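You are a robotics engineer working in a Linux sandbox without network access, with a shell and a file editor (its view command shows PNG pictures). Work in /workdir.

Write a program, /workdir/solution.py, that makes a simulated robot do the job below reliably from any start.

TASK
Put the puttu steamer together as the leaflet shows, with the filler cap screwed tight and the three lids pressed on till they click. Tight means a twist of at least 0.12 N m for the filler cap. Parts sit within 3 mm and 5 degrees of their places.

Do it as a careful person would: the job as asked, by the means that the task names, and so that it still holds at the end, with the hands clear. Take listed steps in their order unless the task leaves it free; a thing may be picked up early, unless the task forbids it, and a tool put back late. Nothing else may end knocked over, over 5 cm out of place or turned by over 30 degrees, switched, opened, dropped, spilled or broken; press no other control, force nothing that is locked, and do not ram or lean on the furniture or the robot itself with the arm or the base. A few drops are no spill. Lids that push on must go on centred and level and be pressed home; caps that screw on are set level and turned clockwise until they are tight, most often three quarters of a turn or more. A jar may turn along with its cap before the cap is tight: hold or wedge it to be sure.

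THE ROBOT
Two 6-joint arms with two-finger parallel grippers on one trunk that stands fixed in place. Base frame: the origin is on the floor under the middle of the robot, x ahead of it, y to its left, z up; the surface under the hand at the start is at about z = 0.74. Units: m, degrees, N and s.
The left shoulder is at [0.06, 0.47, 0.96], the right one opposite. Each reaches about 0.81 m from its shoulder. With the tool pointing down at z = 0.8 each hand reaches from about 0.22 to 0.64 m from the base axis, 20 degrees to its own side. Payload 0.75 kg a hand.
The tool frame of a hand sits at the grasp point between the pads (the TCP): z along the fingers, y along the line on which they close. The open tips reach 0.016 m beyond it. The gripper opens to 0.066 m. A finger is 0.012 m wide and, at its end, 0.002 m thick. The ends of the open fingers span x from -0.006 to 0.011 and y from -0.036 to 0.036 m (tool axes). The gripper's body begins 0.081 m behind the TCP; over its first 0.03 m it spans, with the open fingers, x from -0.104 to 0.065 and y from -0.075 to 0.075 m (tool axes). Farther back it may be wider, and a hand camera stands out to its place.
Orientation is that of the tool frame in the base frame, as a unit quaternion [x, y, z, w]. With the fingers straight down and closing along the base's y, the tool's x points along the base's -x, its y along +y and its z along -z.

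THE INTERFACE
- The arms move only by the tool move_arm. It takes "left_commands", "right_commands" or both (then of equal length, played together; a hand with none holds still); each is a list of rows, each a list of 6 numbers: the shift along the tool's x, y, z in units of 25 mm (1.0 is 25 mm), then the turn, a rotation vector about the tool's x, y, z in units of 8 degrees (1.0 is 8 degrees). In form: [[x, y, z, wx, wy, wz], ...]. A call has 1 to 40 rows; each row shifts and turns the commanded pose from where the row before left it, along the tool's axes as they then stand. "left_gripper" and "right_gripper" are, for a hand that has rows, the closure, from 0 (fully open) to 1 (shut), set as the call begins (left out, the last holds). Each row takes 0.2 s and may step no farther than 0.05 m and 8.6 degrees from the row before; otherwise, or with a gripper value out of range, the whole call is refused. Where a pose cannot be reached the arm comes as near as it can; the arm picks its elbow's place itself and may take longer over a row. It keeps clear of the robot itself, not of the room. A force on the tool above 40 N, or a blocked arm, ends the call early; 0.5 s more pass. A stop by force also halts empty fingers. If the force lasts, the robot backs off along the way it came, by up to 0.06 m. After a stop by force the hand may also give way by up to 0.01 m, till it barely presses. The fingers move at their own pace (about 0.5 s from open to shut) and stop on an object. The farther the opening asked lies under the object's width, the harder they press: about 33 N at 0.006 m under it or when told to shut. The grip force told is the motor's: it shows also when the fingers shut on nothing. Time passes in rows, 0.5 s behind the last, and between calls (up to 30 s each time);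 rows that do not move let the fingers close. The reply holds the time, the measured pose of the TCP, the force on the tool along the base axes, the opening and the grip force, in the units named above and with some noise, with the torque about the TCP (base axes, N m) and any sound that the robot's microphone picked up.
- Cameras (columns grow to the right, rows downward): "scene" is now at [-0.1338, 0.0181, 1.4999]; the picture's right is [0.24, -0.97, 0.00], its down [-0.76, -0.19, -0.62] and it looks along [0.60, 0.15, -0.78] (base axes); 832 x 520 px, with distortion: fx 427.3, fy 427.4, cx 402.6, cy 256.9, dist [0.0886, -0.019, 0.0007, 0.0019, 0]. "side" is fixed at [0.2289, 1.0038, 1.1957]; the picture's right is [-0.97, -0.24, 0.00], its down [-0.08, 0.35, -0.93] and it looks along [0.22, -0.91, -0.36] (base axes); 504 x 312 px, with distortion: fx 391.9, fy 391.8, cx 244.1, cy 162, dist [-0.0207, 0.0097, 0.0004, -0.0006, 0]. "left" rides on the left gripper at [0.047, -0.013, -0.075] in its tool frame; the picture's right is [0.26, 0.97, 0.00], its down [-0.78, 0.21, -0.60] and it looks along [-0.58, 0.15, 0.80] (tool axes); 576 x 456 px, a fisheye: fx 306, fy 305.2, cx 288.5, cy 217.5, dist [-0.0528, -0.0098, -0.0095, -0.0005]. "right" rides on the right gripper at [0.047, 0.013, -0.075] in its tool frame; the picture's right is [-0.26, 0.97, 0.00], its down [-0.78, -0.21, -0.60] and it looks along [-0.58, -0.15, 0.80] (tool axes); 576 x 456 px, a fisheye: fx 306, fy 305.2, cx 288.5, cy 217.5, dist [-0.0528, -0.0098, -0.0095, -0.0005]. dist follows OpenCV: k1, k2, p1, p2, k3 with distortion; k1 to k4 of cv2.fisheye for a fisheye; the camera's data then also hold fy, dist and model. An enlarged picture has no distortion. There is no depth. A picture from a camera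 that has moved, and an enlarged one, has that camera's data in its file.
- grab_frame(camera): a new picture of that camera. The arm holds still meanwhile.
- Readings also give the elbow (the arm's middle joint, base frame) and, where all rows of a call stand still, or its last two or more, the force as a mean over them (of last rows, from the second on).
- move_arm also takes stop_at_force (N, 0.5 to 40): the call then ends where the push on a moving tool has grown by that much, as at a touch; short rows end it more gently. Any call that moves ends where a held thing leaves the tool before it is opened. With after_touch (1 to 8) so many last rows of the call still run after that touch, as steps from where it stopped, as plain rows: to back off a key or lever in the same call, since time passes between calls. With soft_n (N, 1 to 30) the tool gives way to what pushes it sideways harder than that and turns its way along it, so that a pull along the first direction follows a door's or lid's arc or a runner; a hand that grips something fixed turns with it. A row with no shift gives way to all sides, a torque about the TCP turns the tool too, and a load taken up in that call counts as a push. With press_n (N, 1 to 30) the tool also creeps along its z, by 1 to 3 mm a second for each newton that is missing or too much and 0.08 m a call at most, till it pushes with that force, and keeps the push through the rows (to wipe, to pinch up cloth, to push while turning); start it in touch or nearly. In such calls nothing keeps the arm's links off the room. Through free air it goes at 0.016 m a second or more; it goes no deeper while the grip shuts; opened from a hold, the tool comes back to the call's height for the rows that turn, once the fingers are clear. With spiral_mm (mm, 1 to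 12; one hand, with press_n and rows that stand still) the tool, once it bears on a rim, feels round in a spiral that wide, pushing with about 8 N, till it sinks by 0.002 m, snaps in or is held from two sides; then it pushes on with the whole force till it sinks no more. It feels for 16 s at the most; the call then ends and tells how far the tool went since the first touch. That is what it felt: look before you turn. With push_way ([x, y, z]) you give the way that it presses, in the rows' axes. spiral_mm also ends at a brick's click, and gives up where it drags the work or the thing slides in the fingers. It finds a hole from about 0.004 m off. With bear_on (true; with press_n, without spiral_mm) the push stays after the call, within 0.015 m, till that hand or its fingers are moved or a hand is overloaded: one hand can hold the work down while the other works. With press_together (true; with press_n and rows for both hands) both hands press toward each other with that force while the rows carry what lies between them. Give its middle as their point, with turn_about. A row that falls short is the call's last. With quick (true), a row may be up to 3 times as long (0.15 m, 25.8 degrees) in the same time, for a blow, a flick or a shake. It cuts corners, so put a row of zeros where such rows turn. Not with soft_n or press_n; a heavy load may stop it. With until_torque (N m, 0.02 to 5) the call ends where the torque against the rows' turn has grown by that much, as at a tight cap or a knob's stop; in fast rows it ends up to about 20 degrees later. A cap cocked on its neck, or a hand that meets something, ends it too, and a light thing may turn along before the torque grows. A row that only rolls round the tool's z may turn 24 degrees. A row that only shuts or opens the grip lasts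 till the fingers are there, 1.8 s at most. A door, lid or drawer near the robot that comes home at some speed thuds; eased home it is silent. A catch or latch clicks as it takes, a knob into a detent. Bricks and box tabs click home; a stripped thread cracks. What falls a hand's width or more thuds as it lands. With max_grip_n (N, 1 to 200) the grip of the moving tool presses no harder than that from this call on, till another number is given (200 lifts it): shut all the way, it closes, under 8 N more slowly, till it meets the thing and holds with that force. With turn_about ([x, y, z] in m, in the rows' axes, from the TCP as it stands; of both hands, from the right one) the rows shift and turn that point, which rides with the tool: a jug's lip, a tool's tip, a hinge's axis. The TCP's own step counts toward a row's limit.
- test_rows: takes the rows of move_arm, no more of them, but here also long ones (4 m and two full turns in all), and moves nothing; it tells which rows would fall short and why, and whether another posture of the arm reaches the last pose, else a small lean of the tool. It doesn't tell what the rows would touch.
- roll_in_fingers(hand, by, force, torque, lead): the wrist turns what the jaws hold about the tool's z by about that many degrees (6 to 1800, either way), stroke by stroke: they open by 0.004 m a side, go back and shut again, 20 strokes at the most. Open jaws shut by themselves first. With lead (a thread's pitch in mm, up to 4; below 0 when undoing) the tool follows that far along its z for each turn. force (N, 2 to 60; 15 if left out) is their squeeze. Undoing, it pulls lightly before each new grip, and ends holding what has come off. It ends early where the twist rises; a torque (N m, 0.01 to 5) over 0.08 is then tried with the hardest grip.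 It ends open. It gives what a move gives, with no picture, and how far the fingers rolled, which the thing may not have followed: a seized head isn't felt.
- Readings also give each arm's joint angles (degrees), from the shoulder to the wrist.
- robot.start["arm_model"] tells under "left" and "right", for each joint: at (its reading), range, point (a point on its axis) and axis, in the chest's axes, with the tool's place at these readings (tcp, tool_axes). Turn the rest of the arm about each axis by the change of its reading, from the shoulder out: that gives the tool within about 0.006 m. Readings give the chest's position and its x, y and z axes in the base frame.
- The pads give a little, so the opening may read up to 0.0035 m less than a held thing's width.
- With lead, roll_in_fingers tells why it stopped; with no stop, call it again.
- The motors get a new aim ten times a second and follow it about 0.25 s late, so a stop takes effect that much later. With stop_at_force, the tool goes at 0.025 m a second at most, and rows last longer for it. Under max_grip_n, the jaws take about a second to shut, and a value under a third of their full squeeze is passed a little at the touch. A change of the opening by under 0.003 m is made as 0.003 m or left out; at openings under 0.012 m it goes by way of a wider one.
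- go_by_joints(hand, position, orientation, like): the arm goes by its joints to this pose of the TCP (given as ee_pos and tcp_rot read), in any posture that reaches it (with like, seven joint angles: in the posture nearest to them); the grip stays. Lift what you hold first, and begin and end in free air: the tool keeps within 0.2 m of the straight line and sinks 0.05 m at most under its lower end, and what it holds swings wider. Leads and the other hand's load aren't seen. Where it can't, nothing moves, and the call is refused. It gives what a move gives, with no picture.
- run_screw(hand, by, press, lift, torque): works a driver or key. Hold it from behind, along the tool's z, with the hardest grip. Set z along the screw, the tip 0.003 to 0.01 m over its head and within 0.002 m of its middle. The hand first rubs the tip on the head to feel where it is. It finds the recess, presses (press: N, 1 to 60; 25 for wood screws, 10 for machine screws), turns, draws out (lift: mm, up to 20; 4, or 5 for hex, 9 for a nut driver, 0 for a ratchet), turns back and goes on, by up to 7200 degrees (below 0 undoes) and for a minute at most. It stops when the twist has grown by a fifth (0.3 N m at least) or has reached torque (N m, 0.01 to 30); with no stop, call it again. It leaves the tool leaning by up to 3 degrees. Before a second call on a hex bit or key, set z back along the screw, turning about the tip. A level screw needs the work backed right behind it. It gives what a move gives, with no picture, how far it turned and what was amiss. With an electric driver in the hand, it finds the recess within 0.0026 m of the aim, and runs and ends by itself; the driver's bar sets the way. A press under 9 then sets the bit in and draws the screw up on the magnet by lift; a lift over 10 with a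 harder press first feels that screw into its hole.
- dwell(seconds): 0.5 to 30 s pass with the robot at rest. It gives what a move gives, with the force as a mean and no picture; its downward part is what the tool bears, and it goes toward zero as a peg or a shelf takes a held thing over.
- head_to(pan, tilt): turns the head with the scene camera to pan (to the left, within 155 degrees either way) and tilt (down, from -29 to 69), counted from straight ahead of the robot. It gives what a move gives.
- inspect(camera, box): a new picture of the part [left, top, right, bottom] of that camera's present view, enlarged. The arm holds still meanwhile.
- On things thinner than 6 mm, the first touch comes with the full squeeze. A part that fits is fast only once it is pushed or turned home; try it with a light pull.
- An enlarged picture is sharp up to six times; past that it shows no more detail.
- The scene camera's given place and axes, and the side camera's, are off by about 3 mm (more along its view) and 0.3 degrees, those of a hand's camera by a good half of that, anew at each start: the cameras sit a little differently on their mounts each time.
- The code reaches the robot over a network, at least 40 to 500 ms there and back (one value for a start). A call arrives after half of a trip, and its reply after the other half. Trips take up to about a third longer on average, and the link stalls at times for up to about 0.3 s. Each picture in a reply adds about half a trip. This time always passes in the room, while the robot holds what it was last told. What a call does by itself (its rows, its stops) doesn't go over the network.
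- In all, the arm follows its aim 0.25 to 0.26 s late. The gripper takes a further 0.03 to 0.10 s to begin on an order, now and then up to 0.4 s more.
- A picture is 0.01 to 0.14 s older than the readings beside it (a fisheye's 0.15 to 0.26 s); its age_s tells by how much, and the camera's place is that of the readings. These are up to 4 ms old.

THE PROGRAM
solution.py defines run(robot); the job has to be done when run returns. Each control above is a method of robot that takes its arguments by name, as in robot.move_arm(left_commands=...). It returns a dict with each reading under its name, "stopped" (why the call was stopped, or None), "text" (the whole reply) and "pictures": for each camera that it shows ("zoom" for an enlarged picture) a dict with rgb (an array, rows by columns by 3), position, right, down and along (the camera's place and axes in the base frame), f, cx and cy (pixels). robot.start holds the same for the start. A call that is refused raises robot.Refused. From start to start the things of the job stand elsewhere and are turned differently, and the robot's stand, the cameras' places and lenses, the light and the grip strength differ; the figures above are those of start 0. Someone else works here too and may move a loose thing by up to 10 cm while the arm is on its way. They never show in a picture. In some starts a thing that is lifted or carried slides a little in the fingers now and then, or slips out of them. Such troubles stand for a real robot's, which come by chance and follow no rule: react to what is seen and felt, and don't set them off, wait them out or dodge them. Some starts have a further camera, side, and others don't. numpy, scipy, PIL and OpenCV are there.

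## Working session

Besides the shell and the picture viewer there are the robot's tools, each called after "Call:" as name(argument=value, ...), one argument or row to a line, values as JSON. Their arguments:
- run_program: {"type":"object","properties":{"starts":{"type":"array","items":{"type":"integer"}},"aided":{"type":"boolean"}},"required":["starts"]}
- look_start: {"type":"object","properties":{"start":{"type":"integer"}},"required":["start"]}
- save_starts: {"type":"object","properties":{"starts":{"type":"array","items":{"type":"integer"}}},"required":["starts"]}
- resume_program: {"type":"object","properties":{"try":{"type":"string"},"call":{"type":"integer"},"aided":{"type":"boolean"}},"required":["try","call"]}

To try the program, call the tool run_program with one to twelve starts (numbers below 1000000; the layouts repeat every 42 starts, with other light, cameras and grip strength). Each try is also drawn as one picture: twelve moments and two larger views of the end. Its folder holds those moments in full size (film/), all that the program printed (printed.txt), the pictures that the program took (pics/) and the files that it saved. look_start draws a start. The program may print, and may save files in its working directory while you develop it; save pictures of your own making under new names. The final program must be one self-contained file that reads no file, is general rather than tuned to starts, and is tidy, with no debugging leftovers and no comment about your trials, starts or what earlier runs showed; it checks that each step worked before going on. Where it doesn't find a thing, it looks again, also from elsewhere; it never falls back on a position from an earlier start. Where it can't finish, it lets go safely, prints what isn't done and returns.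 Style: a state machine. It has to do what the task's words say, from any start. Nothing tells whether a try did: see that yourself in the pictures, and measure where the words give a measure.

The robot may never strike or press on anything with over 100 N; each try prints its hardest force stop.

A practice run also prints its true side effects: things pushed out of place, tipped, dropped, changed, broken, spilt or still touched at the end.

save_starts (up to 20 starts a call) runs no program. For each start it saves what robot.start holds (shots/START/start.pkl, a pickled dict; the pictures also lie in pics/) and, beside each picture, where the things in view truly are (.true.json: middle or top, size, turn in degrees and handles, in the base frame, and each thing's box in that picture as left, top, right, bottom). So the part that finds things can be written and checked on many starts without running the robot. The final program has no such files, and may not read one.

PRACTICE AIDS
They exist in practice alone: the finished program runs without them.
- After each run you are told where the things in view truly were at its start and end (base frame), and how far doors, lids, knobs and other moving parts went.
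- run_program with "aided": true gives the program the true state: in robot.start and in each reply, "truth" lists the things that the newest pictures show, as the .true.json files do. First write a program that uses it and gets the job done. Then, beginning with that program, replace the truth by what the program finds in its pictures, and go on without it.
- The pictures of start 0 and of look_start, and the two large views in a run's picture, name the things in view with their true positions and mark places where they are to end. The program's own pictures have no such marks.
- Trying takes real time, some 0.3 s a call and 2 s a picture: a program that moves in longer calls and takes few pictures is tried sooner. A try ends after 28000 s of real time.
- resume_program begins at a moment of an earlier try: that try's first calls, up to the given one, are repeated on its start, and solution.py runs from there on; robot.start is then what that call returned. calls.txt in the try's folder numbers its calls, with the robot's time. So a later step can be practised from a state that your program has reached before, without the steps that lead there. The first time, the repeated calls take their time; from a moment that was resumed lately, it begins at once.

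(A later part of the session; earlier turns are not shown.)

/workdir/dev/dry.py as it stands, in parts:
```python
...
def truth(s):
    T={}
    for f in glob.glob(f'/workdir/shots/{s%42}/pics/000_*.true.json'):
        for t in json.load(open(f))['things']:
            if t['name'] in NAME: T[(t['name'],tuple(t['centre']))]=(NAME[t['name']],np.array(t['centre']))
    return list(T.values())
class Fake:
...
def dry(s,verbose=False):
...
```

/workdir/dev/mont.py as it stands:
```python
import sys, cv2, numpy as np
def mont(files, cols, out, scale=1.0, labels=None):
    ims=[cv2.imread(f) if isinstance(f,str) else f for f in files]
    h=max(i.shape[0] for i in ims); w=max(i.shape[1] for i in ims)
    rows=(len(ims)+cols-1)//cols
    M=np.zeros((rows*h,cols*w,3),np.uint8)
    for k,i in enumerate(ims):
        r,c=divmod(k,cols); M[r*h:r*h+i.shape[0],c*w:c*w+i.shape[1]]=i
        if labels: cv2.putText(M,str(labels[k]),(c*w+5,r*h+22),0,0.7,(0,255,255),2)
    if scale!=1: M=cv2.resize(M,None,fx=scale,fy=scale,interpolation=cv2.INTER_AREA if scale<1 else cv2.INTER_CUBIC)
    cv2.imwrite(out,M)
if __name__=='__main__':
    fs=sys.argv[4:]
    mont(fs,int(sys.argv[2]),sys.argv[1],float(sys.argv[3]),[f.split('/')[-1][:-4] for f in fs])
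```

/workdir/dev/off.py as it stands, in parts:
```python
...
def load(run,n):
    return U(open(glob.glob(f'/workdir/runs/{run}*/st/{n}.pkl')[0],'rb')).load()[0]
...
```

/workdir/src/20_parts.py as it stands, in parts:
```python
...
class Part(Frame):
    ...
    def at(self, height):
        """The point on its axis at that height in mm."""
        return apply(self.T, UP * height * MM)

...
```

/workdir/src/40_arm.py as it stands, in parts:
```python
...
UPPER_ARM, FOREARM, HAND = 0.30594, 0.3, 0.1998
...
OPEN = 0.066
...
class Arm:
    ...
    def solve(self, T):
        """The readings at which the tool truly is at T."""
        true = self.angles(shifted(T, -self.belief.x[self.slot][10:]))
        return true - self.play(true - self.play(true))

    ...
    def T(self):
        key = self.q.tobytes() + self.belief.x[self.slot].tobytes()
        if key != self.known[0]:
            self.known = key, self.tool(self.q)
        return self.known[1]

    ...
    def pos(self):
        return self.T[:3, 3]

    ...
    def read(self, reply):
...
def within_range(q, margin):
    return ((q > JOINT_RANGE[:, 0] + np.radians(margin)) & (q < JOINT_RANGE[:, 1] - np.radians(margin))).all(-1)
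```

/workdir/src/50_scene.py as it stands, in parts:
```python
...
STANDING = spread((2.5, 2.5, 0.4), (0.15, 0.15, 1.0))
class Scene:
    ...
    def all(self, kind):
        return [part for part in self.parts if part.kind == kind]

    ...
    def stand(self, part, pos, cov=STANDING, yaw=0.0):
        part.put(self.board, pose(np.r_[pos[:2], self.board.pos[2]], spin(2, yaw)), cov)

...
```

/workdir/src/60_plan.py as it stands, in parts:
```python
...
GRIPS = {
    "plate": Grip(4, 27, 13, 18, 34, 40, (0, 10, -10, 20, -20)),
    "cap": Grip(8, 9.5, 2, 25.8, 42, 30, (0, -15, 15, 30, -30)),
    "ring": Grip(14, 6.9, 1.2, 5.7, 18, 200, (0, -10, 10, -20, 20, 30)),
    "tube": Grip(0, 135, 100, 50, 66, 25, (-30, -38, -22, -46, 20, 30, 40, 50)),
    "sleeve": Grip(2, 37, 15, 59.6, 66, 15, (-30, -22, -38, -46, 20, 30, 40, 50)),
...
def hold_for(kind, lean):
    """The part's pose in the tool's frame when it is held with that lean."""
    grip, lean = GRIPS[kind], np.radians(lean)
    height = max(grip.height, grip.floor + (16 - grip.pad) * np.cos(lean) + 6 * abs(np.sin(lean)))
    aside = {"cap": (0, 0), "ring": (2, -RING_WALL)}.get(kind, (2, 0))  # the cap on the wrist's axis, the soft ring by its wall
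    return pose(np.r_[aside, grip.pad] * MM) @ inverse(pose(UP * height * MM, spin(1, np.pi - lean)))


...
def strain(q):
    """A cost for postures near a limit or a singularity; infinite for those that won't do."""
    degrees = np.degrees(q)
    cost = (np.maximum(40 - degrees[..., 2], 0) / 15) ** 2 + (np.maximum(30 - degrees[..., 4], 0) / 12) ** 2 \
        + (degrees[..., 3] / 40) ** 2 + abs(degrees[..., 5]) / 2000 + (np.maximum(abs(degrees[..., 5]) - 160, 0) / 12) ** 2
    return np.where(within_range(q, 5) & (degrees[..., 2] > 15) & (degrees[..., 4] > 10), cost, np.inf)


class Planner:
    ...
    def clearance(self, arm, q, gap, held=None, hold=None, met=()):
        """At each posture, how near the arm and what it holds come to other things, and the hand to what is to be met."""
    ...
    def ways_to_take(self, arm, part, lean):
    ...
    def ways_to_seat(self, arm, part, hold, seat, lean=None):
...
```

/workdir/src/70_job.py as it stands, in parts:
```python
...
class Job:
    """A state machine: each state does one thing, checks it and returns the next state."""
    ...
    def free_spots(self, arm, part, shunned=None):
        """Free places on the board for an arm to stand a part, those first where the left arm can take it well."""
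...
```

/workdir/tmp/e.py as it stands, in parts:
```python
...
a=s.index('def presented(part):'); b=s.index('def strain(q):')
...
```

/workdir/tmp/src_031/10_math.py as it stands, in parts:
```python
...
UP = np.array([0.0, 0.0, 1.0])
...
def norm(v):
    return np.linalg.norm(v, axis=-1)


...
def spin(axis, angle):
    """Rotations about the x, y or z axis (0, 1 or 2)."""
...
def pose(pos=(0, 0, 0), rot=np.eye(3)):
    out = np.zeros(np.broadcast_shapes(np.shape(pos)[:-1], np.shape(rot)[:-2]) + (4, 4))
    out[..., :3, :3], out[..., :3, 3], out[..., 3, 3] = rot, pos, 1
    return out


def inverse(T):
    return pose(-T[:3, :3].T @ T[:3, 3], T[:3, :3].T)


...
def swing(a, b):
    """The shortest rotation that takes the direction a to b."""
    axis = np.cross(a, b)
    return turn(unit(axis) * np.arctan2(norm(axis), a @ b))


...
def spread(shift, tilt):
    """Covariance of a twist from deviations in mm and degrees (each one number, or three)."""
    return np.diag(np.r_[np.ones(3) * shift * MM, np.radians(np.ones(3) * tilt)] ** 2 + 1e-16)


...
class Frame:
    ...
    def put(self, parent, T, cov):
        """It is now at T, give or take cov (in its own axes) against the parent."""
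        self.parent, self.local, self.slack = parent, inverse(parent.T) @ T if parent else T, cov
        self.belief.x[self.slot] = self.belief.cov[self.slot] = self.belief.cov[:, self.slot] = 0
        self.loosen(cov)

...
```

```bash
cd /workdir; for d in runs/031_*; do echo "== $d"; cat $d/printed.txt | cut -c1-170; done; grep -n "STOPPED" runs/031_*/log.txt | grep -v -i torque | cut -c1-250
```

```text
== runs/031_start104
choose: no way to bring a cap to its place
check: the ring doesn't sit in its place
enter: the sieve doesn't go in
enter: the sieve doesn't go in
enter: the sieve doesn't go in
grasp: the left arm was stopped: stopped in row 8 (left hand): the held thing left the tool; the commanded pose is now the measured one
The steamer is put together.
todo [] 0 wall 2683
== runs/031_start74
carry: the right arm was stopped: stopped in row 7 (right hand): the held thing left the tool; the commanded pose is now the measured one
grasp: the fingers don't get round the sleeve
enter: the sieve doesn't go in
The steamer is put together.
todo [] 0 wall 3019
== runs/031_start75
check: the ring doesn't sit in its place
check: the ring doesn't sit in its place
check: the ring doesn't sit in its place
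check: the ring doesn't sit in its place
check: the ring doesn't sit in its place
check: the ring doesn't sit in its place
check: the ring doesn't sit in its place
approach: the sleeve is not where it was
The steamer is put together.
todo [] 0 wall 3350
== runs/031_start76
approach: the plate is not where it was
The steamer is put together.
todo [] 0 wall 2475
== runs/031_start77
The steamer is put together.
todo [] 0 wall 2439
== runs/031_start78
approach: the sleeve is not where it was
The steamer is put together.
todo [] 0 wall 2920
== runs/031_start79
check: the ring doesn't sit in its place
choose: no tube is to be seen
The steamer is put together.
todo [] 0 wall 2591
== runs/031_start80
grasp: the fingers closed to 0 mm on the ring
The steamer is put together.
todo [] 0 wall 2446
== runs/031_start81
check: the ring doesn't sit in its place
check: the ring doesn't sit in its place
The steamer is put together.
todo [] 0 wall 2839
== runs/031_start86
check: the ring doesn't sit in its place
grasp: the left arm was stopped: stopped in row 7 (left hand): the held thing left the tool; the commanded pose is now the measured one
enter: the sieve doesn't go in
enter: the sieve doesn't go in
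The steamer is put together.
todo [] 0 wall 2523
== runs/031_start88
grasp: the left arm was stopped: stopped in row 8 (left hand): the held thing left the tool; the commanded pose is now the measured one
The steamer is put together.
todo [] 0 wall 2360
== runs/031_start90
The steamer is put together.
todo [] 0 wall 2256
runs/031_start104/log.txt:823: 502 1114.6 STOPPED stopped in row 8 (left hand): the held thing left the tool; the commanded pose is now the measured one
runs/031_start74/log.txt:247: 183  372.3 STOPPED stopped in row 7 (right hand): the held thing left the tool; the commanded pose is now the measured one
runs/031_start86/log.txt:516: 331  721.0 STOPPED stopped in row 7 (left hand): the held thing left the tool; the commanded pose is now the measured one
runs/031_start88/log.txt:74:  53   94.7 STOPPED stopped in row 8 (left hand): the held thing left the tool; the commanded pose is now the measured one
```

```bash
cd /workdir; grep -n "note(" src/*.py | cut -c1-150; cat dev/off.py; ls dev; df -h /workdir | tail -1
```

```text
src/40_arm.py:217:        note("followed", speed, free, *np.degrees([path[-1], path[-1] - self.q, steps.sum(0), steps[-1], aims[-1] - self.q, self.bia
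src/40_arm.py:254:            note("settle", miss * leeway / MM, np.degrees(step), np.degrees(lead), np.degrees(self.q[:3] - before))
src/50_scene.py:123:        note("confirm", part.kind, found[:3, 3], (evidence, fit.match()[1]))
src/50_scene.py:197:            note("pose", part.kind, match, count)
src/50_scene.py:214:            note("look", fit, focus, seen, freedom)
src/50_scene.py:248:                note("lost", part.kind, part.pos, match, count)
src/70_job.py:48:            note("state", self, state)
src/70_job.py:53:                note("TROUBLE", trouble)
src/70_job.py:100:        note("lower", height / MM, self.offset / MM, self.arm.force)
src/70_job.py:114:        note("grasp", part.kind, arm.gap, twist_between(tool, arm.T))
src/70_job.py:305:        note("plans", [(round(float(p[0]), 1), p[1].name, p[2].pos, p[4].lean) for p in plans])
src/70_job.py:395:        note("way", self.way.cost, np.degrees(self.way.q[0]), self.way.short)
src/70_job.py:411:            note("seen", before / MM, self.offset / MM, angle_between(part.axis, UP), twist_between(self.planned_hold, self.hold) * 
src/70_job.py:430:            note("hook", self.offset / MM - self.seat.stroke / MM * UP, twist_between(tool, arm.T) * np.repeat([1000, 57.3], 3), arm
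src/70_job.py:437:                    note("dip", self.offset / MM - self.seat.stroke / MM * UP, arm.force)
src/70_job.py:453:                note("enter", seat.stroke / MM, self.offset / MM, arm.force)
src/70_job.py:506:        note("stroke", self.resists, np.degrees(arm.q[5]), self.offset / MM, arm.torque, arm.force)
src/70_job.py:520:            note("tighten", np.degrees(arm.q[5]), self.offset / MM, arm.torque, arm.force)
src/70_job.py:541:        note("regrip", self.offset / MM)
src/70_job.py:552:            note("press", force, self.offset / MM, arm.force, arm.heard)
src/70_job.py:585:        note("CHECK", part.kind, self.offset / MM, tilt)
src/70_job.py:629:        note("tamp", start / MM, twist_between(tools[-1], arm.T)[:3] / MM, arm.force)
import sys,pickle,glob,os,time
sys.path.insert(0,'/workdir/dev')
from mont import mont
for f in sorted(glob.glob('/workdir/src/*.py')): exec(compile(open(f).read(),f,'exec'))
exec(open('/workdir/dev/tail.py').read())
class Dummy:
    n=0;t=0;Refused=RuntimeError
ROBOT=Dummy(); T0=time.time()
def note(tag,*a):
    if tag not in('state',): print(tag,*a)
def load(run,n):
    return U(open(glob.glob(f'/workdir/runs/{run}*/st/{n}.pkl')[0],'rb')).load()[0]
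import json
def pics_of(run):
    d=glob.glob(f'/workdir/runs/{run}*')[0]
    calls=[int(l.split()[0]) for l in open(d+'/calls.txt') if l.split() and l.split()[0].isdigit() and l.split()[-1] in ('grab_frame','inspect')]
    files=sorted((f for f in glob.glob(d+'/pics/*.png') if not os.path.basename(f).startswith('000')),key=lambda f:int(os.path.basename(f).split('_')[0]))
    return dict(zip(calls[-len(files):],files))
def pic(f):
    d=json.load(open(f[:-4]+'.json')); d['rgb']=cv2.imread(f)[...,::-1].copy(); return d
def replay(run,n):
    """job at state n; pictures are served from the run, in order"""
    job=load(run,n); files=[f for k,f in sorted(pics_of(run).items()) if k>n]
    def serve(**k):
        f=files.pop(0); return {'pictures':{f[:-4].split('_')[-1]:pic(f)}}
    ROBOT.grab_frame=ROBOT.inspect=serve
    return job
_note=note
def note(tag,*a):
    if tag=='look':
        fit,focus,good,lvl=a
        mont([overlay(v,fit) for v in fit.views],2,'/workdir/tmp/m.png')
        print('look',good,lvl,' | '.join('%.2f/%d'%fit.match(None,v)+''.join(' %s %.2f/%d'%((p.kind,)+fit.match(p,v)) for p in focus) for v in fit.views))
    else: _note(tag,*a)
aligns.py
b.sh
base.py
build.py
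cal1.py
cal2.py
cal3.py
cal4.py
checks.py
dbg.py
dbg_old.py
dry.py
e1.py
e2.py
e3.py
e4.py
ed.py
fing.py
fing2.py
fing3.py
fric.py
fric2.py
geo.py
k1.py
k2.py
k3.py
k4.py
l.sh
mock.py
mont.py
off.py
prof.py
rings.py
s1.py
s2.py
tail.py
v1.py
/dev/vda        252G  5.8G   76G   8% /
```

```bash
cd /workdir; show(){ grep -v "followed\|settle\| pose " runs/$1/log.txt | awk -v a=$2 -v b=$3 '$1>=a && $1<=b' | cut -c1-190; echo; }; show 031_start74 176 196; show 031_start104 496 512; show 031_start86 325 340; show 031_start88 46 62
```

```text
 176  348.8 look True 0 0.92/773 plate 0.92/388 | 0.91/1054 plate 0.89/502 u 3.3 low:
 176  348.8 look True 0 0.93/946 ring 0.99/173 plate 0.92/388 | 0.92/1247 ring 0.96/191 plate 0.90/504 u 1.3 low:
 176  348.8 CHECK ring [-0.21  0.47 -0.13] 0.3338
 176  348.8 state choose [('tube', 0)] left cpu 55 wall 880
 176  348.8 plans [(3.2, 'right', array([ 0.59, -0.11,  0.75]), -30)]
 176  348.8 state approach [('tube', 0)] right cpu 56 wall 880
 179  360.3 look True 0 0.93/1205 tube 1.00/41 u 7.0 low:
 179  360.3 state grasp [('tube', 0)] right cpu 57 wall 902
 181  366.2 grasp tube 0.0489 [-0.59 -0.59  1.88  0.24 -0.1   0.12]
 182  368.5 state carry [('tube', 0)] right cpu 57 wall 919
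 182  368.5 way 0.3082 [ 57.04  44.57  68.97  19.39  37.02 146.43] 0.0
 183  372.3 state recover [('tube', 0)] right cpu 58 wall 929
 186  377.2 state review [('tube', 0)] right cpu 58 wall 936
 189  382.0 look True 0 0.94/1470 plate 0.93/651 u 1.0 low:
 196  382.0 confirm tube [560.92 -80.64 747.87] 0.99/242
 196  382.0 state resume [('tube', 0)] right cpu 63 wall 973
 196  382.0 state choose [('tube', 0)] right cpu 63 wall 973
 196  382.0 plans [(3.0, 'right', array([ 0.56, -0.08,  0.75]), -30)]
 196  382.0 state approach [('tube', 0)] right cpu 63 wall 973

 501 1112.1 grasp lid 0.0139 [ 1.99 -3.82  5.74 -0.25  0.21 -0.49]
 502 1114.6 state recover [('lid', 1)] left cpu 152 wall 2393
 505 1119.6 state review [('lid', 1)] left cpu 152 wall 2399
 508 1127.7 look True 0 0.96/1473 plate 0.94/91 u 0.9 low:

 326  705.7 look True 0 0.88/728 tube 1.00/41 | 0.96/1392 tube 0.99/208 u 2.0 low:
 326  705.7 look True 0 0.89/743 sleeve 0.92/12 tube 1.00/41 | 0.97/1640 sleeve 0.98/253 tube 0.98/235 u 1.8 low:
 326  705.7 CHECK sleeve [-1.02 -0.49  0.81] 0.2833
 326  705.7 state choose [('sieve', 0)] left cpu 107 wall 1619
 326  705.7 plans [(3.3, 'left', array([0.32, 0.53, 0.75]), -30)]
 326  705.7 state approach [('sieve', 0)] left cpu 107 wall 1620
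 328  713.7 look True 0 0.98/67 sieve 0.98/67 u 0.8 low:
 328  713.7 state grasp [('sieve', 0)] left cpu 108 wall 1629
 330  718.7 grasp sieve 0.0099 [ 0.05  0.39  2.28  0.03 -0.23  0.17]
 331  721.0 state recover [('sieve', 0)] left cpu 108 wall 1639
 334  725.9 state review [('sieve', 0)] left cpu 108 wall 1645
 337  729.0 look True 0 0.97/1502 plate 0.98/92 u 1.2 low:

  46   81.7 state check [('plate', 0)] left cpu 20 wall 174
  48   81.7 look False 0 0.94/217 pot 0.00/0 | 0.95/680 pot 0.00/0 u 1.4 low:
  48   81.7 look False 1 0.94/217 pot 0.00/0 | 0.95/680 pot 0.00/0 u 1.4 low:
  48   81.7 look False 3 0.94/217 pot 0.00/0 | 0.95/680 pot 0.00/0 u 1.4 low:
  48   81.7 look True 0 0.92/702 plate 0.91/484 pot 0.00/0 | 0.95/1346 plate 0.93/666 pot 0.00/0 u 2.1 low:
  48   81.7 CHECK plate [ 0.44  0.27 -0.38] 0.1276
  48   81.7 state choose [('cap', 0)] left cpu 22 wall 180
  48   81.7 plans [(0.1, 'left', array([0.37, 0.32, 0.75]), 0)]
  48   81.7 state approach [('cap', 0)] left cpu 23 wall 180
  50   87.8 look True 0 0.88/606 cap 0.95/92 u 4.3 low:
  50   87.8 state grasp [('cap', 0)] left cpu 23 wall 188
  52   92.4 grasp cap 0.024 [ 1.12 -0.12  1.27  0.08 -0.06 -0.04]
  53   94.7 state recover [('cap', 0)] left cpu 23 wall 197
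  56   99.5 state review [('cap', 0)] left cpu 23 wall 203
  59  103.4 look True 0 0.95/1257 plate 0.94/697 u 0.8 low:
```

```bash
cd /workdir; grep -l "left the tool" runs/*/log.txt | while read f; do echo $f $(grep "left the tool" $f | grep STOPPED | cut -c1-80); done; ls runs | wc -l
```

```text
runs/027_start70/log.txt 77 146.5 STOPPED stopped in row 13 (left hand): the held thing left the tool;
runs/031_start104/log.txt 502 1114.6 STOPPED stopped in row 8 (left hand): the held thing left the tool;
runs/031_start74/log.txt 183 372.3 STOPPED stopped in row 7 (right hand): the held thing left the tool;
runs/031_start86/log.txt 331 721.0 STOPPED stopped in row 7 (left hand): the held thing left the tool;
runs/031_start88/log.txt 53 94.7 STOPPED stopped in row 8 (left hand): the held thing left the tool;
75
```

```bash
cd /workdir; for r in 031_start75 031_start79 031_start81 031_start86 031_start104; do echo "== $r"; grep -E " tamp |CHECK ring|TROUBLE| dip | state (tamp|approach) \[\('ring" runs/$r/log.txt | cut -c1-130; done
```

```text
== 031_start75
 111  210.1 state approach [('ring', 0)] left cpu 34 wall 620
 133  264.7 CHECK ring [-0.09  0.5  -0.44] 0.468
 133  264.7 state approach [('ring', 1)] left cpu 44 wall 736
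 148  305.1 dip [-0.99 -1.97 -1.69] [ 2.8 -3.4 -0.2]
 149  307.3 dip [-0.51 -2.43 -2.14] [-0.3 -0.6 -0.7]
 150  309.5 dip [-0.32 -2.18 -3.26] [ 0.3 -0.3 -1.9]
 156  316.0 CHECK ring [ 0.08  0.23 11.07] 18.3635
 156  316.0 TROUBLE the ring doesn't sit in its place
 156  316.0 state tamp [('ring', 1)] left cpu 51 wall 850
 163  334.5 tamp 24.1966 [0.95 0.49 0.82] [-2.1  2.6 -1.1]
 167  338.8 CHECK ring [-0.31 -0.35 10.82] 16.6321
 167  338.8 TROUBLE the ring doesn't sit in its place
 167  338.8 state tamp [('ring', 1)] left cpu 56 wall 897
 175  358.0 tamp 24.9347 [ 0.82 -0.57  3.29] [ 2.9 -4.9  0.8]
 179  362.4 CHECK ring [ 0.34 -0.18 10.4 ] 15.3886
 179  362.4 TROUBLE the ring doesn't sit in its place
 179  362.4 state tamp [('ring', 1)] left cpu 65 wall 944
 185  384.0 tamp 25.0778 [ 1.15  0.59 -0.21] [-1.6  1.7 -2.2]
 189  388.4 CHECK ring [-0.22 -0.27 10.76] 17.5147
 189  388.4 TROUBLE the ring doesn't sit in its place
 189  388.4 state tamp [('ring', 1)] left cpu 71 wall 1001
 193  403.8 tamp 24.5627 [-2.03 -1.45  4.76] [-2.9  3.6 -1.3]
 197  408.2 CHECK ring [-0.29 -0.71  9.68] 14.3738
 197  408.2 TROUBLE the ring doesn't sit in its place
 197  408.2 state tamp [('ring', 1)] left cpu 77 wall 1050
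 201  422.5 tamp 25.6934 [0.87 0.34 0.42] [ 4.2 -7.8  0.2]
 205  426.8 CHECK ring [-0.23 -0.86 -0.48] 0.4801
 205  426.8 state approach [('ring', 2)] left cpu 81 wall 1087
 221  463.9 dip [ 0.31 -1.78 -1.83] [ 2.8 -2.3  1.7]
 222  466.1 dip [ 0.88 -1.83 -2.29] [ 3.5 -3.5  1.6]
 223  468.4 dip [ 1.36 -1.92 -2.75] [ 2.2 -2.3  0.4]
 229  474.6 CHECK ring [-0.17 -0.01 11.8 ] 20.2758
 229  474.6 TROUBLE the ring doesn't sit in its place
 229  474.6 state approach [('ring', 2)] left cpu 89 wall 1200
 247  513.8 CHECK ring [-0.97 -0.59  7.45] 14.591
 247  513.8 TROUBLE the ring doesn't sit in its place
 247  513.8 state tamp [('ring', 2)] left cpu 97 wall 1282
 251  526.3 tamp 26.1056 [ 0.57 -0.1  -0.92] [ 4.1 -4.3 -0.9]
 255  530.6 CHECK ring [-1.24 -0.49 -0.22] 0.1591
 372  824.2 TROUBLE the sleeve is not where it was
== 031_start79
 162  349.2 state approach [('ring', 0)] left cpu 43 wall 743
 184  396.5 CHECK ring [-0.13  0.29 -0.8 ] 0.4518
 184  396.5 state approach [('ring', 1)] left cpu 49 wall 834
 203  440.3 CHECK ring [-0.16 -0.47 10.4 ] 18.9792
 203  440.3 TROUBLE the ring doesn't sit in its place
 203  440.3 state tamp [('ring', 1)] left cpu 60 wall 934
 208  460.0 tamp 24.1372 [0.82 0.42 0.5 ] [-6.9  6.1 -2.6]
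 212  464.7 CHECK ring [-0.65 -0.32 -0.76] 0.4745
 212  464.7 state approach [('ring', 2)] left cpu 65 wall 981
 231  508.2 CHECK ring [-0.5  -0.11 -0.48] 0.2923
 299  673.2 TROUBLE no tube is to be seen
== 031_start81
 107  205.1 state approach [('ring', 0)] left cpu 31 wall 577
 122  244.0 dip [-1.51 -1.74 -2.1 ] [ 4.  -2.6  0.7]
 123  246.5 dip [-1.84 -1.32 -2.19] [ 0.4 -0.3 -0.1]
 124  248.8 dip [-1.66 -0.73 -3.09] [ 2.3 -1.6  0.6]
 130  255.6 CHECK ring [ 0.14 -0.27 11.02] 24.295
 130  255.6 TROUBLE the ring doesn't sit in its place
 130  255.6 state approach [('ring', 0)] left cpu 40 wall 707
 149  300.1 CHECK ring [-0.78 -0.21 -0.5 ] 0.2333
 149  300.1 state approach [('ring', 1)] left cpu 45 wall 797
 162  336.5 dip [ 0.12 -1.29 -2.24] [-3.1  2.1 -1.2]
 163  338.8 dip [ 0.18 -1.74 -3.52] [-0.3  1.2 -1. ]
 169  346.1 CHECK ring [ 0.14 -0.04 11.29] 19.7059
 169  346.1 TROUBLE the ring doesn't sit in its place
 169  346.1 state approach [('ring', 1)] left cpu 56 wall 901
 195  407.3 CHECK ring [ 0.96  0.12 -0.68] 0.4611
 195  407.3 state approach [('ring', 2)] left cpu 65 wall 1074
 213  448.4 CHECK ring [-0.39 -0.43 -0.46] 0.4034
== 031_start86
 113  206.5 state approach [('ring', 0)] left cpu 32 wall 563
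 128  244.5 dip [ 0.23 -0.24 -4.55] [ 1.4 -0.9 -1.2]
 134  251.3 CHECK ring [ 1.04 -0.03 -0.69] 0.8486
 134  251.3 state approach [('ring', 1)] left cpu 38 wall 650
 153  291.8 CHECK ring [ 0.59  0.13 10.16] 15.5388
 153  291.8 TROUBLE the ring doesn't sit in its place
 153  291.8 state tamp [('ring', 1)] left cpu 44 wall 726
 157  304.3 tamp 25.3551 [ 0.22  0.7  -0.85] [ 4.5 -4.1 -0.3]
 161  308.8 CHECK ring [ 0.44  0.75 -0.64] 0.3865
 161  308.8 state approach [('ring', 2)] left cpu 48 wall 756
 180  349.5 CHECK ring [ 0.13 -0.47 -0.45] 0.264
 331  721.0 TROUBLE the left arm was stopped: stopped in row 7 (left hand): the held thing left the tool; the commanded pose is no
 355  763.9 TROUBLE the sieve doesn't go in
 364  779.3 TROUBLE the sieve doesn't go in
== 031_start104
  48   81.6 TROUBLE no way to bring a cap to its place
 131  274.6 state approach [('ring', 0)] left cpu 42 wall 716
 152  319.1 CHECK ring [ 0.45 -0.41 -0.72] 0.7043
 152  319.1 state approach [('ring', 1)] left cpu 48 wall 803
 170  360.0 CHECK ring [0.39 0.66 8.43] 13.0253
 170  360.0 TROUBLE the ring doesn't sit in its place
 170  360.0 state tamp [('ring', 1)] left cpu 56 wall 879
 175  375.4 tamp 26.0522 [-0.65  0.12 -1.15] [ 2.2 -0.1 -0.4]
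 179  379.8 CHECK ring [ 0.38  0.71 -0.25] 0.2362
 179  379.8 state approach [('ring', 2)] left cpu 59 wall 924
 202  426.3 CHECK ring [ 0.79  0.25 -0.49] 0.369
 374  834.4 TROUBLE the sieve doesn't go in
 382  848.7 TROUBLE the sieve doesn't go in
 392  865.6 TROUBLE the sieve doesn't go in
 502 1114.6 TROUBLE the left arm was stopped: stopped in row 8 (left hand): the held thing left the tool; the commanded pose is no
```

```bash
cd /workdir; ls shots/3 shots/3/pics; python3 - <<'E'
import json,glob
for f in glob.glob('/workdir/shots/3/pics/*scene*.true.json'):
    d=json.load(open(f))
    for t in (d if isinstance(d,list) else d.get('things',d)):
        print(t)
E
```

```text
shots/3:
pics
start.pkl

shots/3/pics:
000_left.json
000_left.png
000_left.true.json
000_right.json
000_right.png
000_right.true.json
000_scene.json
000_scene.png
000_scene.true.json
000_side.json
000_side.png
000_side.true.json
{'name': 'puttu pot', 'centre': [0.478, 0.18, 0.794], 'size': [0.188, 0.188, 0.085], 'yaw': 91.0, 'tilt': 0, 'foot_top_z': [0.752, 0.837], 'box': [344, 151, 407, 211]}
{'name': 'nozzle plate', 'centre': [0.5, 0.399, 0.774], 'size': [0.174, 0.174, 0.045], 'yaw': -74.0, 'tilt': 0, 'foot_top_z': [0.752, 0.797], 'box': [281, 155, 338, 199]}
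{'name': 'sealing ring', 'centre': [0.303, 0.464, 0.755], 'size': [0.056, 0.056, 0.007], 'yaw': -7.0, 'tilt': 0, 'foot_top_z': [0.752, 0.759], 'box': [258, 217, 279, 234]}
{'name': 'puttu tube', 'centre': [0.675, 0.01, 0.81], 'size': [0.056, 0.056, 0.15], 'yaw': 17.0, 'tilt': 45, 'foot_top_z': [0.734, 0.886], 'box': [429, 111, 450, 164]}
{'name': 'coir sleeve', 'centre': [0.445, 0.02, 0.777], 'size': [0.06, 0.06, 0.05], 'yaw': 91.0, 'tilt': 0, 'foot_top_z': [0.752, 0.802], 'box': [417, 188, 438, 214]}
{'name': 'stemmed sieve', 'centre': [0.515, 0.555, 0.814], 'size': [0.042, 0.042, 0.124], 'yaw': 74.0, 'tilt': 0, 'foot_top_z': [0.752, 0.876], 'box': [245, 136, 272, 174]}
{'name': 'sealing ring', 'centre': [0.327, 0.379, 0.755], 'size': [0.056, 0.056, 0.007], 'yaw': 91.0, 'tilt': 0, 'foot_top_z': [0.752, 0.759], 'box': [290, 214, 310, 231]}
{'name': 'puttu tube', 'centre': [0.556, -0.074, 0.827], 'size': [0.056, 0.056, 0.15], 'yaw': 91.0, 'tilt': 0, 'foot_top_z': [0.752, 0.902], 'box': [451, 137, 472, 189]}
{'name': 'coir sleeve', 'centre': [0.446, -0.075, 0.777], 'size': [0.06, 0.06, 0.05], 'yaw': 91.0, 'tilt': 0, 'foot_top_z': [0.752, 0.802], 'box': [447, 192, 471, 218]}
{'name': 'stemmed sieve', 'centre': [0.316, 0.58, 0.814], 'size': [0.042, 0.042, 0.124], 'yaw': -72.0, 'tilt': 0, 'foot_top_z': [0.752, 0.876], 'box': [205, 187, 240, 224]}
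{'name': 'sealing ring', 'centre': [0.298, 0.182, 0.755], 'size': [0.056, 0.056, 0.007], 'yaw': -96.0, 'tilt': 0, 'foot_top_z': [0.752, 0.759], 'box': [354, 231, 374, 249]}
{'name': 'puttu tube', 'centre': [0.543, -0.228, 0.827], 'size': [0.056, 0.056, 0.15], 'yaw': -164.0, 'tilt': 0, 'foot_top_z': [0.752, 0.902], 'box': [500, 148, 534, 197]}
{'name': 'coir sleeve', 'centre': [0.427, -0.208, 0.777], 'size': [0.06, 0.06, 0.05], 'yaw': -107.0, 'tilt': 0, 'foot_top_z': [0.752, 0.802], 'box': [492, 202, 519, 228]}
{'name': 'stemmed sieve', 'centre': [0.388, 0.554, 0.814], 'size': [0.042, 0.042, 0.124], 'yaw': 91.0, 'tilt': 0, 'foot_top_z': [0.752, 0.876], 'box': [227, 168, 257, 205]}
{'name': 'filler cap', 'centre': [0.356, 0.175, 0.759], 'size': [0.026, 0.025, 0.014], 'yaw': 97.0, 'tilt': 0, 'foot_top_z': [0.752, 0.766], 'box': [366, 218, 375, 228]}
{'name': 'tube lid', 'centre': [0.338, 0.1, 0.765], 'size': [0.057, 0.057, 0.026], 'yaw': 87.0, 'tilt': 0, 'foot_top_z': [0.752, 0.777], 'box': [385, 223, 404, 241]}
```

Call:
look_start(
  start=45,
)

```text
t: 0.0
left_ee_pos: [0.3678, 0.1975, 0.9936]
left_tcp_rot: [0.001, 1.0, 0.005, -0.005]
left_contact_force: [0.5, -0.4, -0.2]
left_ft_torque: [-0.02, 0.0, 0.0]
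left_finger_gap: 0.0661
left_grasp_force: 0.1
left_joint angles: [41.5, 11.5, 0.0, 87.9, 0.0, 81.5, 41.4]
left_elbow: [0.1481, 0.3917, 1.2419]
right_ee_pos: [0.334, -0.112, 1.043]
right_tcp_rot: [-0.003, 1.0, -0.006, -0.004]
right_contact_force: [-0.1, 0.6, 0.1]
right_ft_torque: [0.01, 0.0, 0.03]
right_finger_gap: 0.0661
right_grasp_force: 0.0
right_joint angles: [52.6, 19.1, 0.0, 67.3, 0.0, 94.5, 52.2]
right_elbow: [0.154, -0.347, 1.224]
chest position: [0.0001, -0.0, 0.9601]
chest axes: [[1.0, 0.0, 0.0], [0.0, 1.0, 0.0], [0.0, 0.0, 1.0]]
head pan, tilt: [16.4, 58.6]
pictures: runs/032_start45/pics/000_scene.png, runs/032_start45/pics/000_right.png, runs/032_start45/pics/000_left.png, runs/032_start45/pics/000_side.png
```

View /workdir/runs/032_start45/pics/000_scene.png

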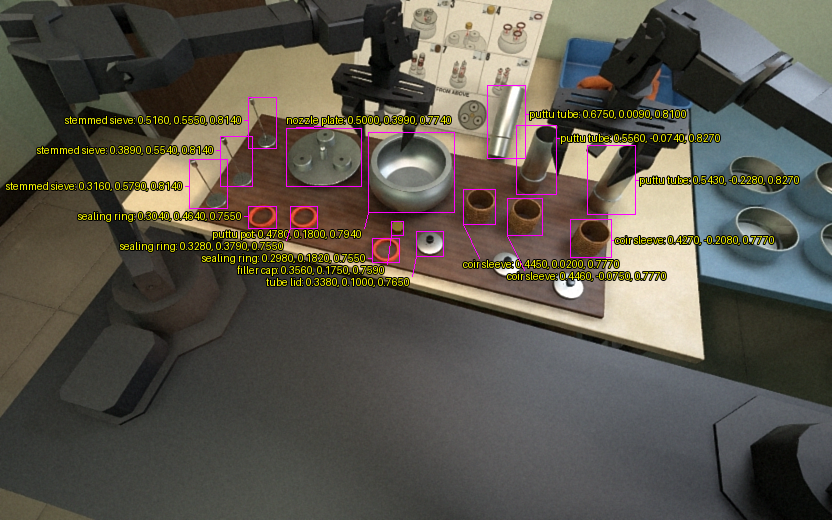

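View /workdir/runs/032_start45/pics/000_side.png

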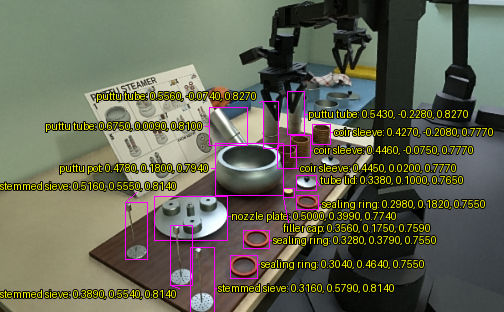

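```bash
cd /workdir; cat dev/mock.py | head -120; cat dev/dry.py | head -60
```

```text
# the real state machine on ideal arms, with injected troubles: finds exceptions and endless loops
exec(open('/workdir/dev/dry.py').read().split("if __name__")[0])
import random
def mock(s,p_fail=0.0,seed=0,verbose=False):
    rnd=random.Random(seed); t0=time.time(); states=[]
    job=Job(Fake(pickle.load(open(f'/workdir/shots/{s}/start.pkl','rb')))); sc=job.scene; sc.board.put(None,pose(UP*.752),spread(0,0))
    home={}
    def first(*a,**k):
        for kind,c in truth(s):
            p=[p for p in sc.missing if p.kind==kind][0]; sc.stand(p,c); sc.missing.remove(p); sc.parts.append(p)
        lid=sc.all('lid')[0].pos
        for k,p in enumerate([p for p in sc.missing if p.kind=='lid']):
            sc.stand(p,(lid[0]-.01,lid[1]-.11*(k+1)-.06*(s==18))); sc.missing.remove(p); sc.parts.append(p)
        for p in sc.parts: home[p]=p.pos
        sc.find=again
    def again(*a,**k):
        for p in list(sc.missing): sc.stand(p,home[p]); sc.missing.remove(p); sc.parts.append(p)
    def review(*a,**k):
        for p in sc.doubted:
            if p in sc.parts and p.parent is sc.board and p.kind!='pot': sc.lose(p)
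        sc.doubted=set(); again()
    sc.find=first; sc.aim_head=lambda:None; sc.tiles=lambda:[]; sc.review=review
    sc.look=lambda *a,**k: rnd.random()>p_fail
    for arm in sc.arms:
        def take_over(arm=arm): arm.sure=True
        def send(aims,arm=arm,**o):
            assert np.isfinite(np.array(aims,float)).all()
            job.rows=getattr(job,'rows',0)+len(aims)+2.5
            arm.aim=np.array(aims[-1]); q=arm.aim-arm.hang(arm.aim)
            st=states[-1]
            if st in('screw','tighten','press','start_thread'): q=np.r_[arm.q[:5],q[5]]
            arm.q=q; arm.torque=np.array([0,0,.3*(job.strokes>2)])
            if st=='press' and rnd.random()<.5: arm.heard='snap'
            arm.gap=GRIPS[job.part.kind].width*MM if arm.closure==1 and (arm.gap>0 ) else OPEN*(1-arm.closure)
            if arm.load and st in('carry','grasp') and rnd.random()<p_fail/2: arm.gap=0; raise Trouble('slipped')
            if rnd.random()<p_fail/8: raise Trouble('stopped')
            return {'stopped':None}
        arm.send=send; arm.take_over=take_over; arm.settle=lambda *a,**k:None
    def nt(tag,*a):
        if tag=='state':
            states.append(a[1].__name__)
            if len(states)>900: raise SystemExit('LOOP '+' '.join(states[-30:]))
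            if a[1].__name__=='enter' :
                job.arm.q=job.arm.solve(job.tool_over_seat(job.seat.stroke-.004))
    globals()['note']=nt
    import io,contextlib
    out=io.StringIO()
    with contextlib.redirect_stdout(out): job.run()
    L=out.getvalue().splitlines()
    print(s,len(states),'states',{k:v for k,v in Counter(states).items() if k in('set_down','make_room','review','recover','tamp','search')},len(L)-1,'troubles:',L[-1][:30],'cpu %.0fs sim %.0fs'%(time.time()-t0,job.rows*.2), 'load' if job.arm and job.arm.load else '',flush=True)
    if verbose or 'Not' in L[-1] or p_fail==0 and len(L)>1: print('   '+'\n   '.join(L[-9:-1]))
if __name__=='__main__':
    for s in sys.argv[2:]: mock(int(s),float(sys.argv[1]),int(s))
# planning-only dry run on the true layouts
exec(open('/workdir/dev/off.py').read())
import json
NAME={'puttu pot':'pot','nozzle plate':'plate','sealing ring':'ring','puttu tube':'tube','coir sleeve':'sleeve','stemmed sieve':'sieve','filler cap':'cap','tube lid':'lid'}
def truth(s):
    T={}
    for f in glob.glob(f'/workdir/shots/{s%42}/pics/000_*.true.json'):
        for t in json.load(open(f))['things']:
            if t['name'] in NAME: T[(t['name'],tuple(t['centre']))]=(NAME[t['name']],np.array(t['centre']))
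    return list(T.values())
class Fake:
    Refused=RuntimeError
    def __init__(s,st): s.start=st
def note(*a): pass
def dry(s,verbose=False):
    job=Job(Fake(pickle.load(open(f'/workdir/shots/{s}/start.pkl','rb')))); sc=job.scene; sc.board.put(None,pose(UP*.752),spread(0,0))
    for kind,c in truth(s):
        p=[p for p in sc.missing if p.kind==kind][0]; sc.stand(p,c); sc.missing.remove(p); sc.parts.append(p)
    lid=sc.all('lid')[0].pos if sc.all('lid') else np.array([.33,.02,0])
    for k,p in enumerate([p for p in sc.missing if p.kind=='lid']):
        sc.stand(p,(lid[0]-.01,lid[1]-.11*(k+1)-.06*(s%42==18))); sc.missing.remove(p); sc.parts.append(p)
    job.board_area=cv2.convexHull(np.array([p.pos[:2] for p in sc.parts],np.float32))
    for arm in sc.arms:
        arm.sure=True
        def follow(path,speed=0,free=True,room=None,arm=arm): arm.q=np.array(path[-1]).reshape(-1,6)[-1]; arm.travelled=getattr(arm,'travelled',0)+1
        arm.follow=follow; job.park(arm)
    out=[]; t0=time.time()
    try:
      while job.todo:
        try: job.choose()
        except Trouble as e:
            if not e.remedy or e.remedy()!=job.approach: raise
            out.append('ROOM')
        arm,part=job.arm,job.part; take=job.way
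        for o in sc.arms:
            if o is not arm: job.park(o)
        arm.gap=GRIPS[part.kind].opening*MM; job.travel(arm,take.q[-1])
        arm.q=take.q[0]; part.put(arm,part.T,STANDING); arm.load=part; arm.gap=GRIPS[part.kind].width*MM; job.rise(HOVER)
        job.carry(); put=job.way; arm.q=arm.solve(job.tool_over_seat(put.short)); back=job.seat.stroke+.6*HOVER-put.short
        part.put(job.seat.holder,seat_pose(job.seat)@pose(rot=spin(2,put.yaw)),STANDING); arm.load=None
        if part.kind=='plate' and job.pot_too_far()>.006:
            pot=job.seat.holder; far=job.pot_too_far(); d=unit((arm.shoulder-pot.pos)*(1,1,0))*max(min(far,.04),far-.012); pot.put(sc.board,shifted(pot.T,d),STANDING); arm.q=arm.solve(shifted(arm.T,d))
        arm.gap=min(OPEN,arm.gap+.01); job.rise(max(back,HOVER))
        if job.mounting: job.fitted[job.step]=part
        out.append(f"{part.kind[:2]}{'' if job.mounting else 'R'}{take.lean}"+(f"/{take.cost:.0f}/{put.cost:.0f}" if max(take.cost,put.cost)>1.5 else '')+(f"_{put.short*1000:.0f}" if put.short else ''))
        if len(out)>35: raise Trouble('loop')
    except Trouble as e: out.append(f'!!! {job.step} {e}')
    print(s,'%.0fs'%(time.time()-t0),' '.join(out),flush=True); return job
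if __name__=='__main__':
    for s in sys.argv[1:]: dry(int(s))
```

```bash
cd /workdir; cat > dev/lean.py <<'E'
exec(open('/workdir/dev/dry.py').read().split("if __name__")[0])
def scene_for(s):
    job=Job(Fake(pickle.load(open(f'/workdir/shots/{s}/start.pkl','rb')))); sc=job.scene; sc.board.put(None,pose(UP*.752),spread(0,0))
    for kind,c in truth(s):
        p=[p for p in sc.missing if p.kind==kind][0]; sc.stand(p,c); sc.missing.remove(p); sc.parts.append(p)
    job.board_area=cv2.convexHull(np.array([p.pos[:2] for p in sc.parts if p.pos[0]<.6],np.float32))
    return job
job=scene_for(3); sc=job.scene
tube=max(sc.all('tube'),key=lambda p:p.pos[0])
ax=np.array([np.sin(np.radians(45))*np.cos(.1),np.sin(np.radians(45))*np.sin(.1),np.cos(np.radians(45))])
tube.put(sc.board,pose(np.array([.675,.01,.81])-.075*ax,swing(UP,ax)),STANDING)
for p in [p for p in sc.parts if p.kind in('tube','ring','cap') and p is not tube]: sc.parts.remove(p)
base=GRIPS['tube']
for arm in sc.arms:
  for h in (135,115,95,75,60,30,20):
    row=[]
    for lean in (-120,-105,-90,-75,-60,-46,-30,30,46,60,75,90,105,120):
        GRIPS['tube']=base._replace(height=h,floor=-100)
        w=job.planner.ways_to_take(arm,tube,lean)
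        if w:
            ok=any(job.planner.ways_to_seat(arm,tube,hold_for('tube',lean),spot,lean) for spot in job.free_spots(arm,tube))
            row.append(f"{lean}:{w[0].cost:.1f}{'*' if ok else ''}")
    print(arm.name,h,row,flush=True)
E
timeout 500 python3 dev/lean.py
```

```text
left 135 []
left 115 []
left 95 []
left 75 []
left 60 []
left 30 []
left 20 []
right 135 []
right 115 []
right 95 []
right 75 []
right 60 []
right 30 []
right 20 []
```

```bash
cd /workdir; cat > tmp/t.py <<'E'
exec(open('/workdir/dev/lean.py').read().split("for arm in sc.arms:")[0])
for arm in sc.arms:
  for h in (95,75,60,30,20):
    for lean in (-120,-105,-90,-75,-60,60,75,90,105,120):
        GRIPS['tube']=base._replace(height=h,floor=-100)
        hold=hold_for('tube',lean)
        tools=tube.T@pose(rot=spin(2,np.radians(np.arange(0,360,4))))@inverse(hold)
        q=arm.solve(tools); ok=within_range(q,2)
        if ok.any():
            wide,close=job.planner.clearance(arm,q[ok],OPEN,met=[tube])
            k=np.argmax(np.minimum(wide,close+.004)-.0001*np.minimum(strain(q[ok]),50))
            print(arm.name,h,lean,ok.sum(),np.degrees(q[ok][k]).round(),round(wide[k]*1000,1),round(close[k]*1000,1),strain(q[ok][k]))
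E
timeout 500 python3 tmp/t.py
```

```text
(no output)
```

```bash
cd /workdir; cat > tmp/t.py <<'E'
exec(open('/workdir/dev/lean.py').read().split("for arm in sc.arms:")[0])
print(tube.T, [a.shoulder for a in sc.arms])
for arm in sc.arms:
  for h in (135,95,60,20):
    p=tube.at(h); print(arm.name,h,p,norm(p-arm.shoulder))
    for lean in (-120,-90,-60,60,90,120):
        GRIPS['tube']=base._replace(height=h,floor=-100)
        hold=hold_for('tube',lean)
        tools=tube.T@pose(rot=spin(2,np.radians(np.arange(0,360,4))))@inverse(hold)
        w=norm(tools[:,:3,3]-HAND*tools[:,:3,2]-arm.shoulder)
        q=arm.solve(tools); k=w.argmin(); print('  ',lean,w.min().round(3),np.degrees(q[k]).round())
E
timeout 500 python3 tmp/t.py
```

```text
[[ 0.71 -0.03  0.7   0.62]
 [-0.03  1.    0.07  0.  ]
 [-0.7  -0.07  0.71  0.76]
 [ 0.    0.    0.    1.  ]] [array([0.06, 0.47, 0.96]), array([ 0.06, -0.47,  0.96])]
left 135 [0.72 0.01 0.85] 0.8069845884830401
   -120 0.608 [nan nan nan nan nan nan]
   -90 0.632 [nan nan nan nan nan nan]
   -60 0.713 [nan nan nan nan nan nan]
   60 0.717 [nan nan nan nan nan nan]
   90 0.635 [nan nan nan nan nan nan]
   120 0.608 [nan nan nan nan nan nan]
left 95 [0.69 0.01 0.82] 0.7902476670953947
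   -120 0.593 [-37.  90.  24. 167.  20. -18.]
   -90 0.611 [nan nan nan nan nan nan]
   -60 0.688 [nan nan nan nan nan nan]
   60 0.692 [nan nan nan nan nan nan]
   90 0.613 [nan nan nan nan nan nan]
   120 0.592 [-37.  89.  25. 167.  20. 161.]
left 60 [0.66 0.01 0.8 ] 0.7769975665906004
   -120 0.581 [-39.  88.  33. 166.  28. -19.]
   -90 0.594 [ -34.   85.   23.  -48.   19. -161.]
   -60 0.668 [nan nan nan nan nan nan]
   60 0.671 [nan nan nan nan nan nan]
   90 0.596 [-34.  85.  21. -45.  20.  16.]
   120 0.58 [-39.  88.  34. 167.  28. 161.]
left 20 [0.64 0.01 0.77] 0.7635394343374067
   -120 0.57 [-41.  88.  40. 165.  35. -19.]
   -90 0.576 [ -36.   81.   36.  -76.   13. -133.]
   -60 0.646 [nan nan nan nan nan nan]
   60 0.65 [nan nan nan nan nan nan]
   90 0.578 [-35.  82.  35. -73.  13.  44.]
   120 0.569 [-41.  88.  40. 165.  35. 161.]
right 135 [0.72 0.01 0.85] 0.8233996621195936
   -120 0.624 [nan nan nan nan nan nan]
   -90 0.658 [nan nan nan nan nan nan]
   -60 0.744 [nan nan nan nan nan nan]
   60 0.748 [nan nan nan nan nan nan]
   90 0.661 [nan nan nan nan nan nan]
   120 0.624 [nan nan nan nan nan nan]
right 95 [0.69 0.01 0.82] 0.8037074516635725
   -120 0.604 [  38.   96.    9. -154.    6.   -2.]
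   -90 0.634 [nan nan nan nan nan nan]
   -60 0.717 [nan nan nan nan nan nan]
   60 0.721 [nan nan nan nan nan nan]
   90 0.636 [nan nan nan nan nan nan]
   120 0.604 [  38.   95.    9. -154.    6.  179.]
right 60 [0.66 0.01 0.8 ] 0.7877401215536345
   -120 0.589 [  40.   89.   27. -167.   18.   12.]
   -90 0.613 [nan nan nan nan nan nan]
   -60 0.694 [nan nan nan nan nan nan]
   60 0.698 [nan nan nan nan nan nan]
   90 0.616 [nan nan nan nan nan nan]
   120 0.589 [  39.   89.   28. -167.   18. -168.]
right 20 [0.64 0.01 0.77] 0.7710338276536429
   -120 0.573 [  41.   88.   38. -167.   27.   13.]
   -90 0.592 [ 37.  85.  25.  32.  20. 171.]
   -60 0.669 [nan nan nan nan nan nan]
   60 0.673 [nan nan nan nan nan nan]
   90 0.594 [37. 86. 23. 31. 21. -7.]
   120 0.573 [  41.   87.   38. -167.   27. -167.]
```

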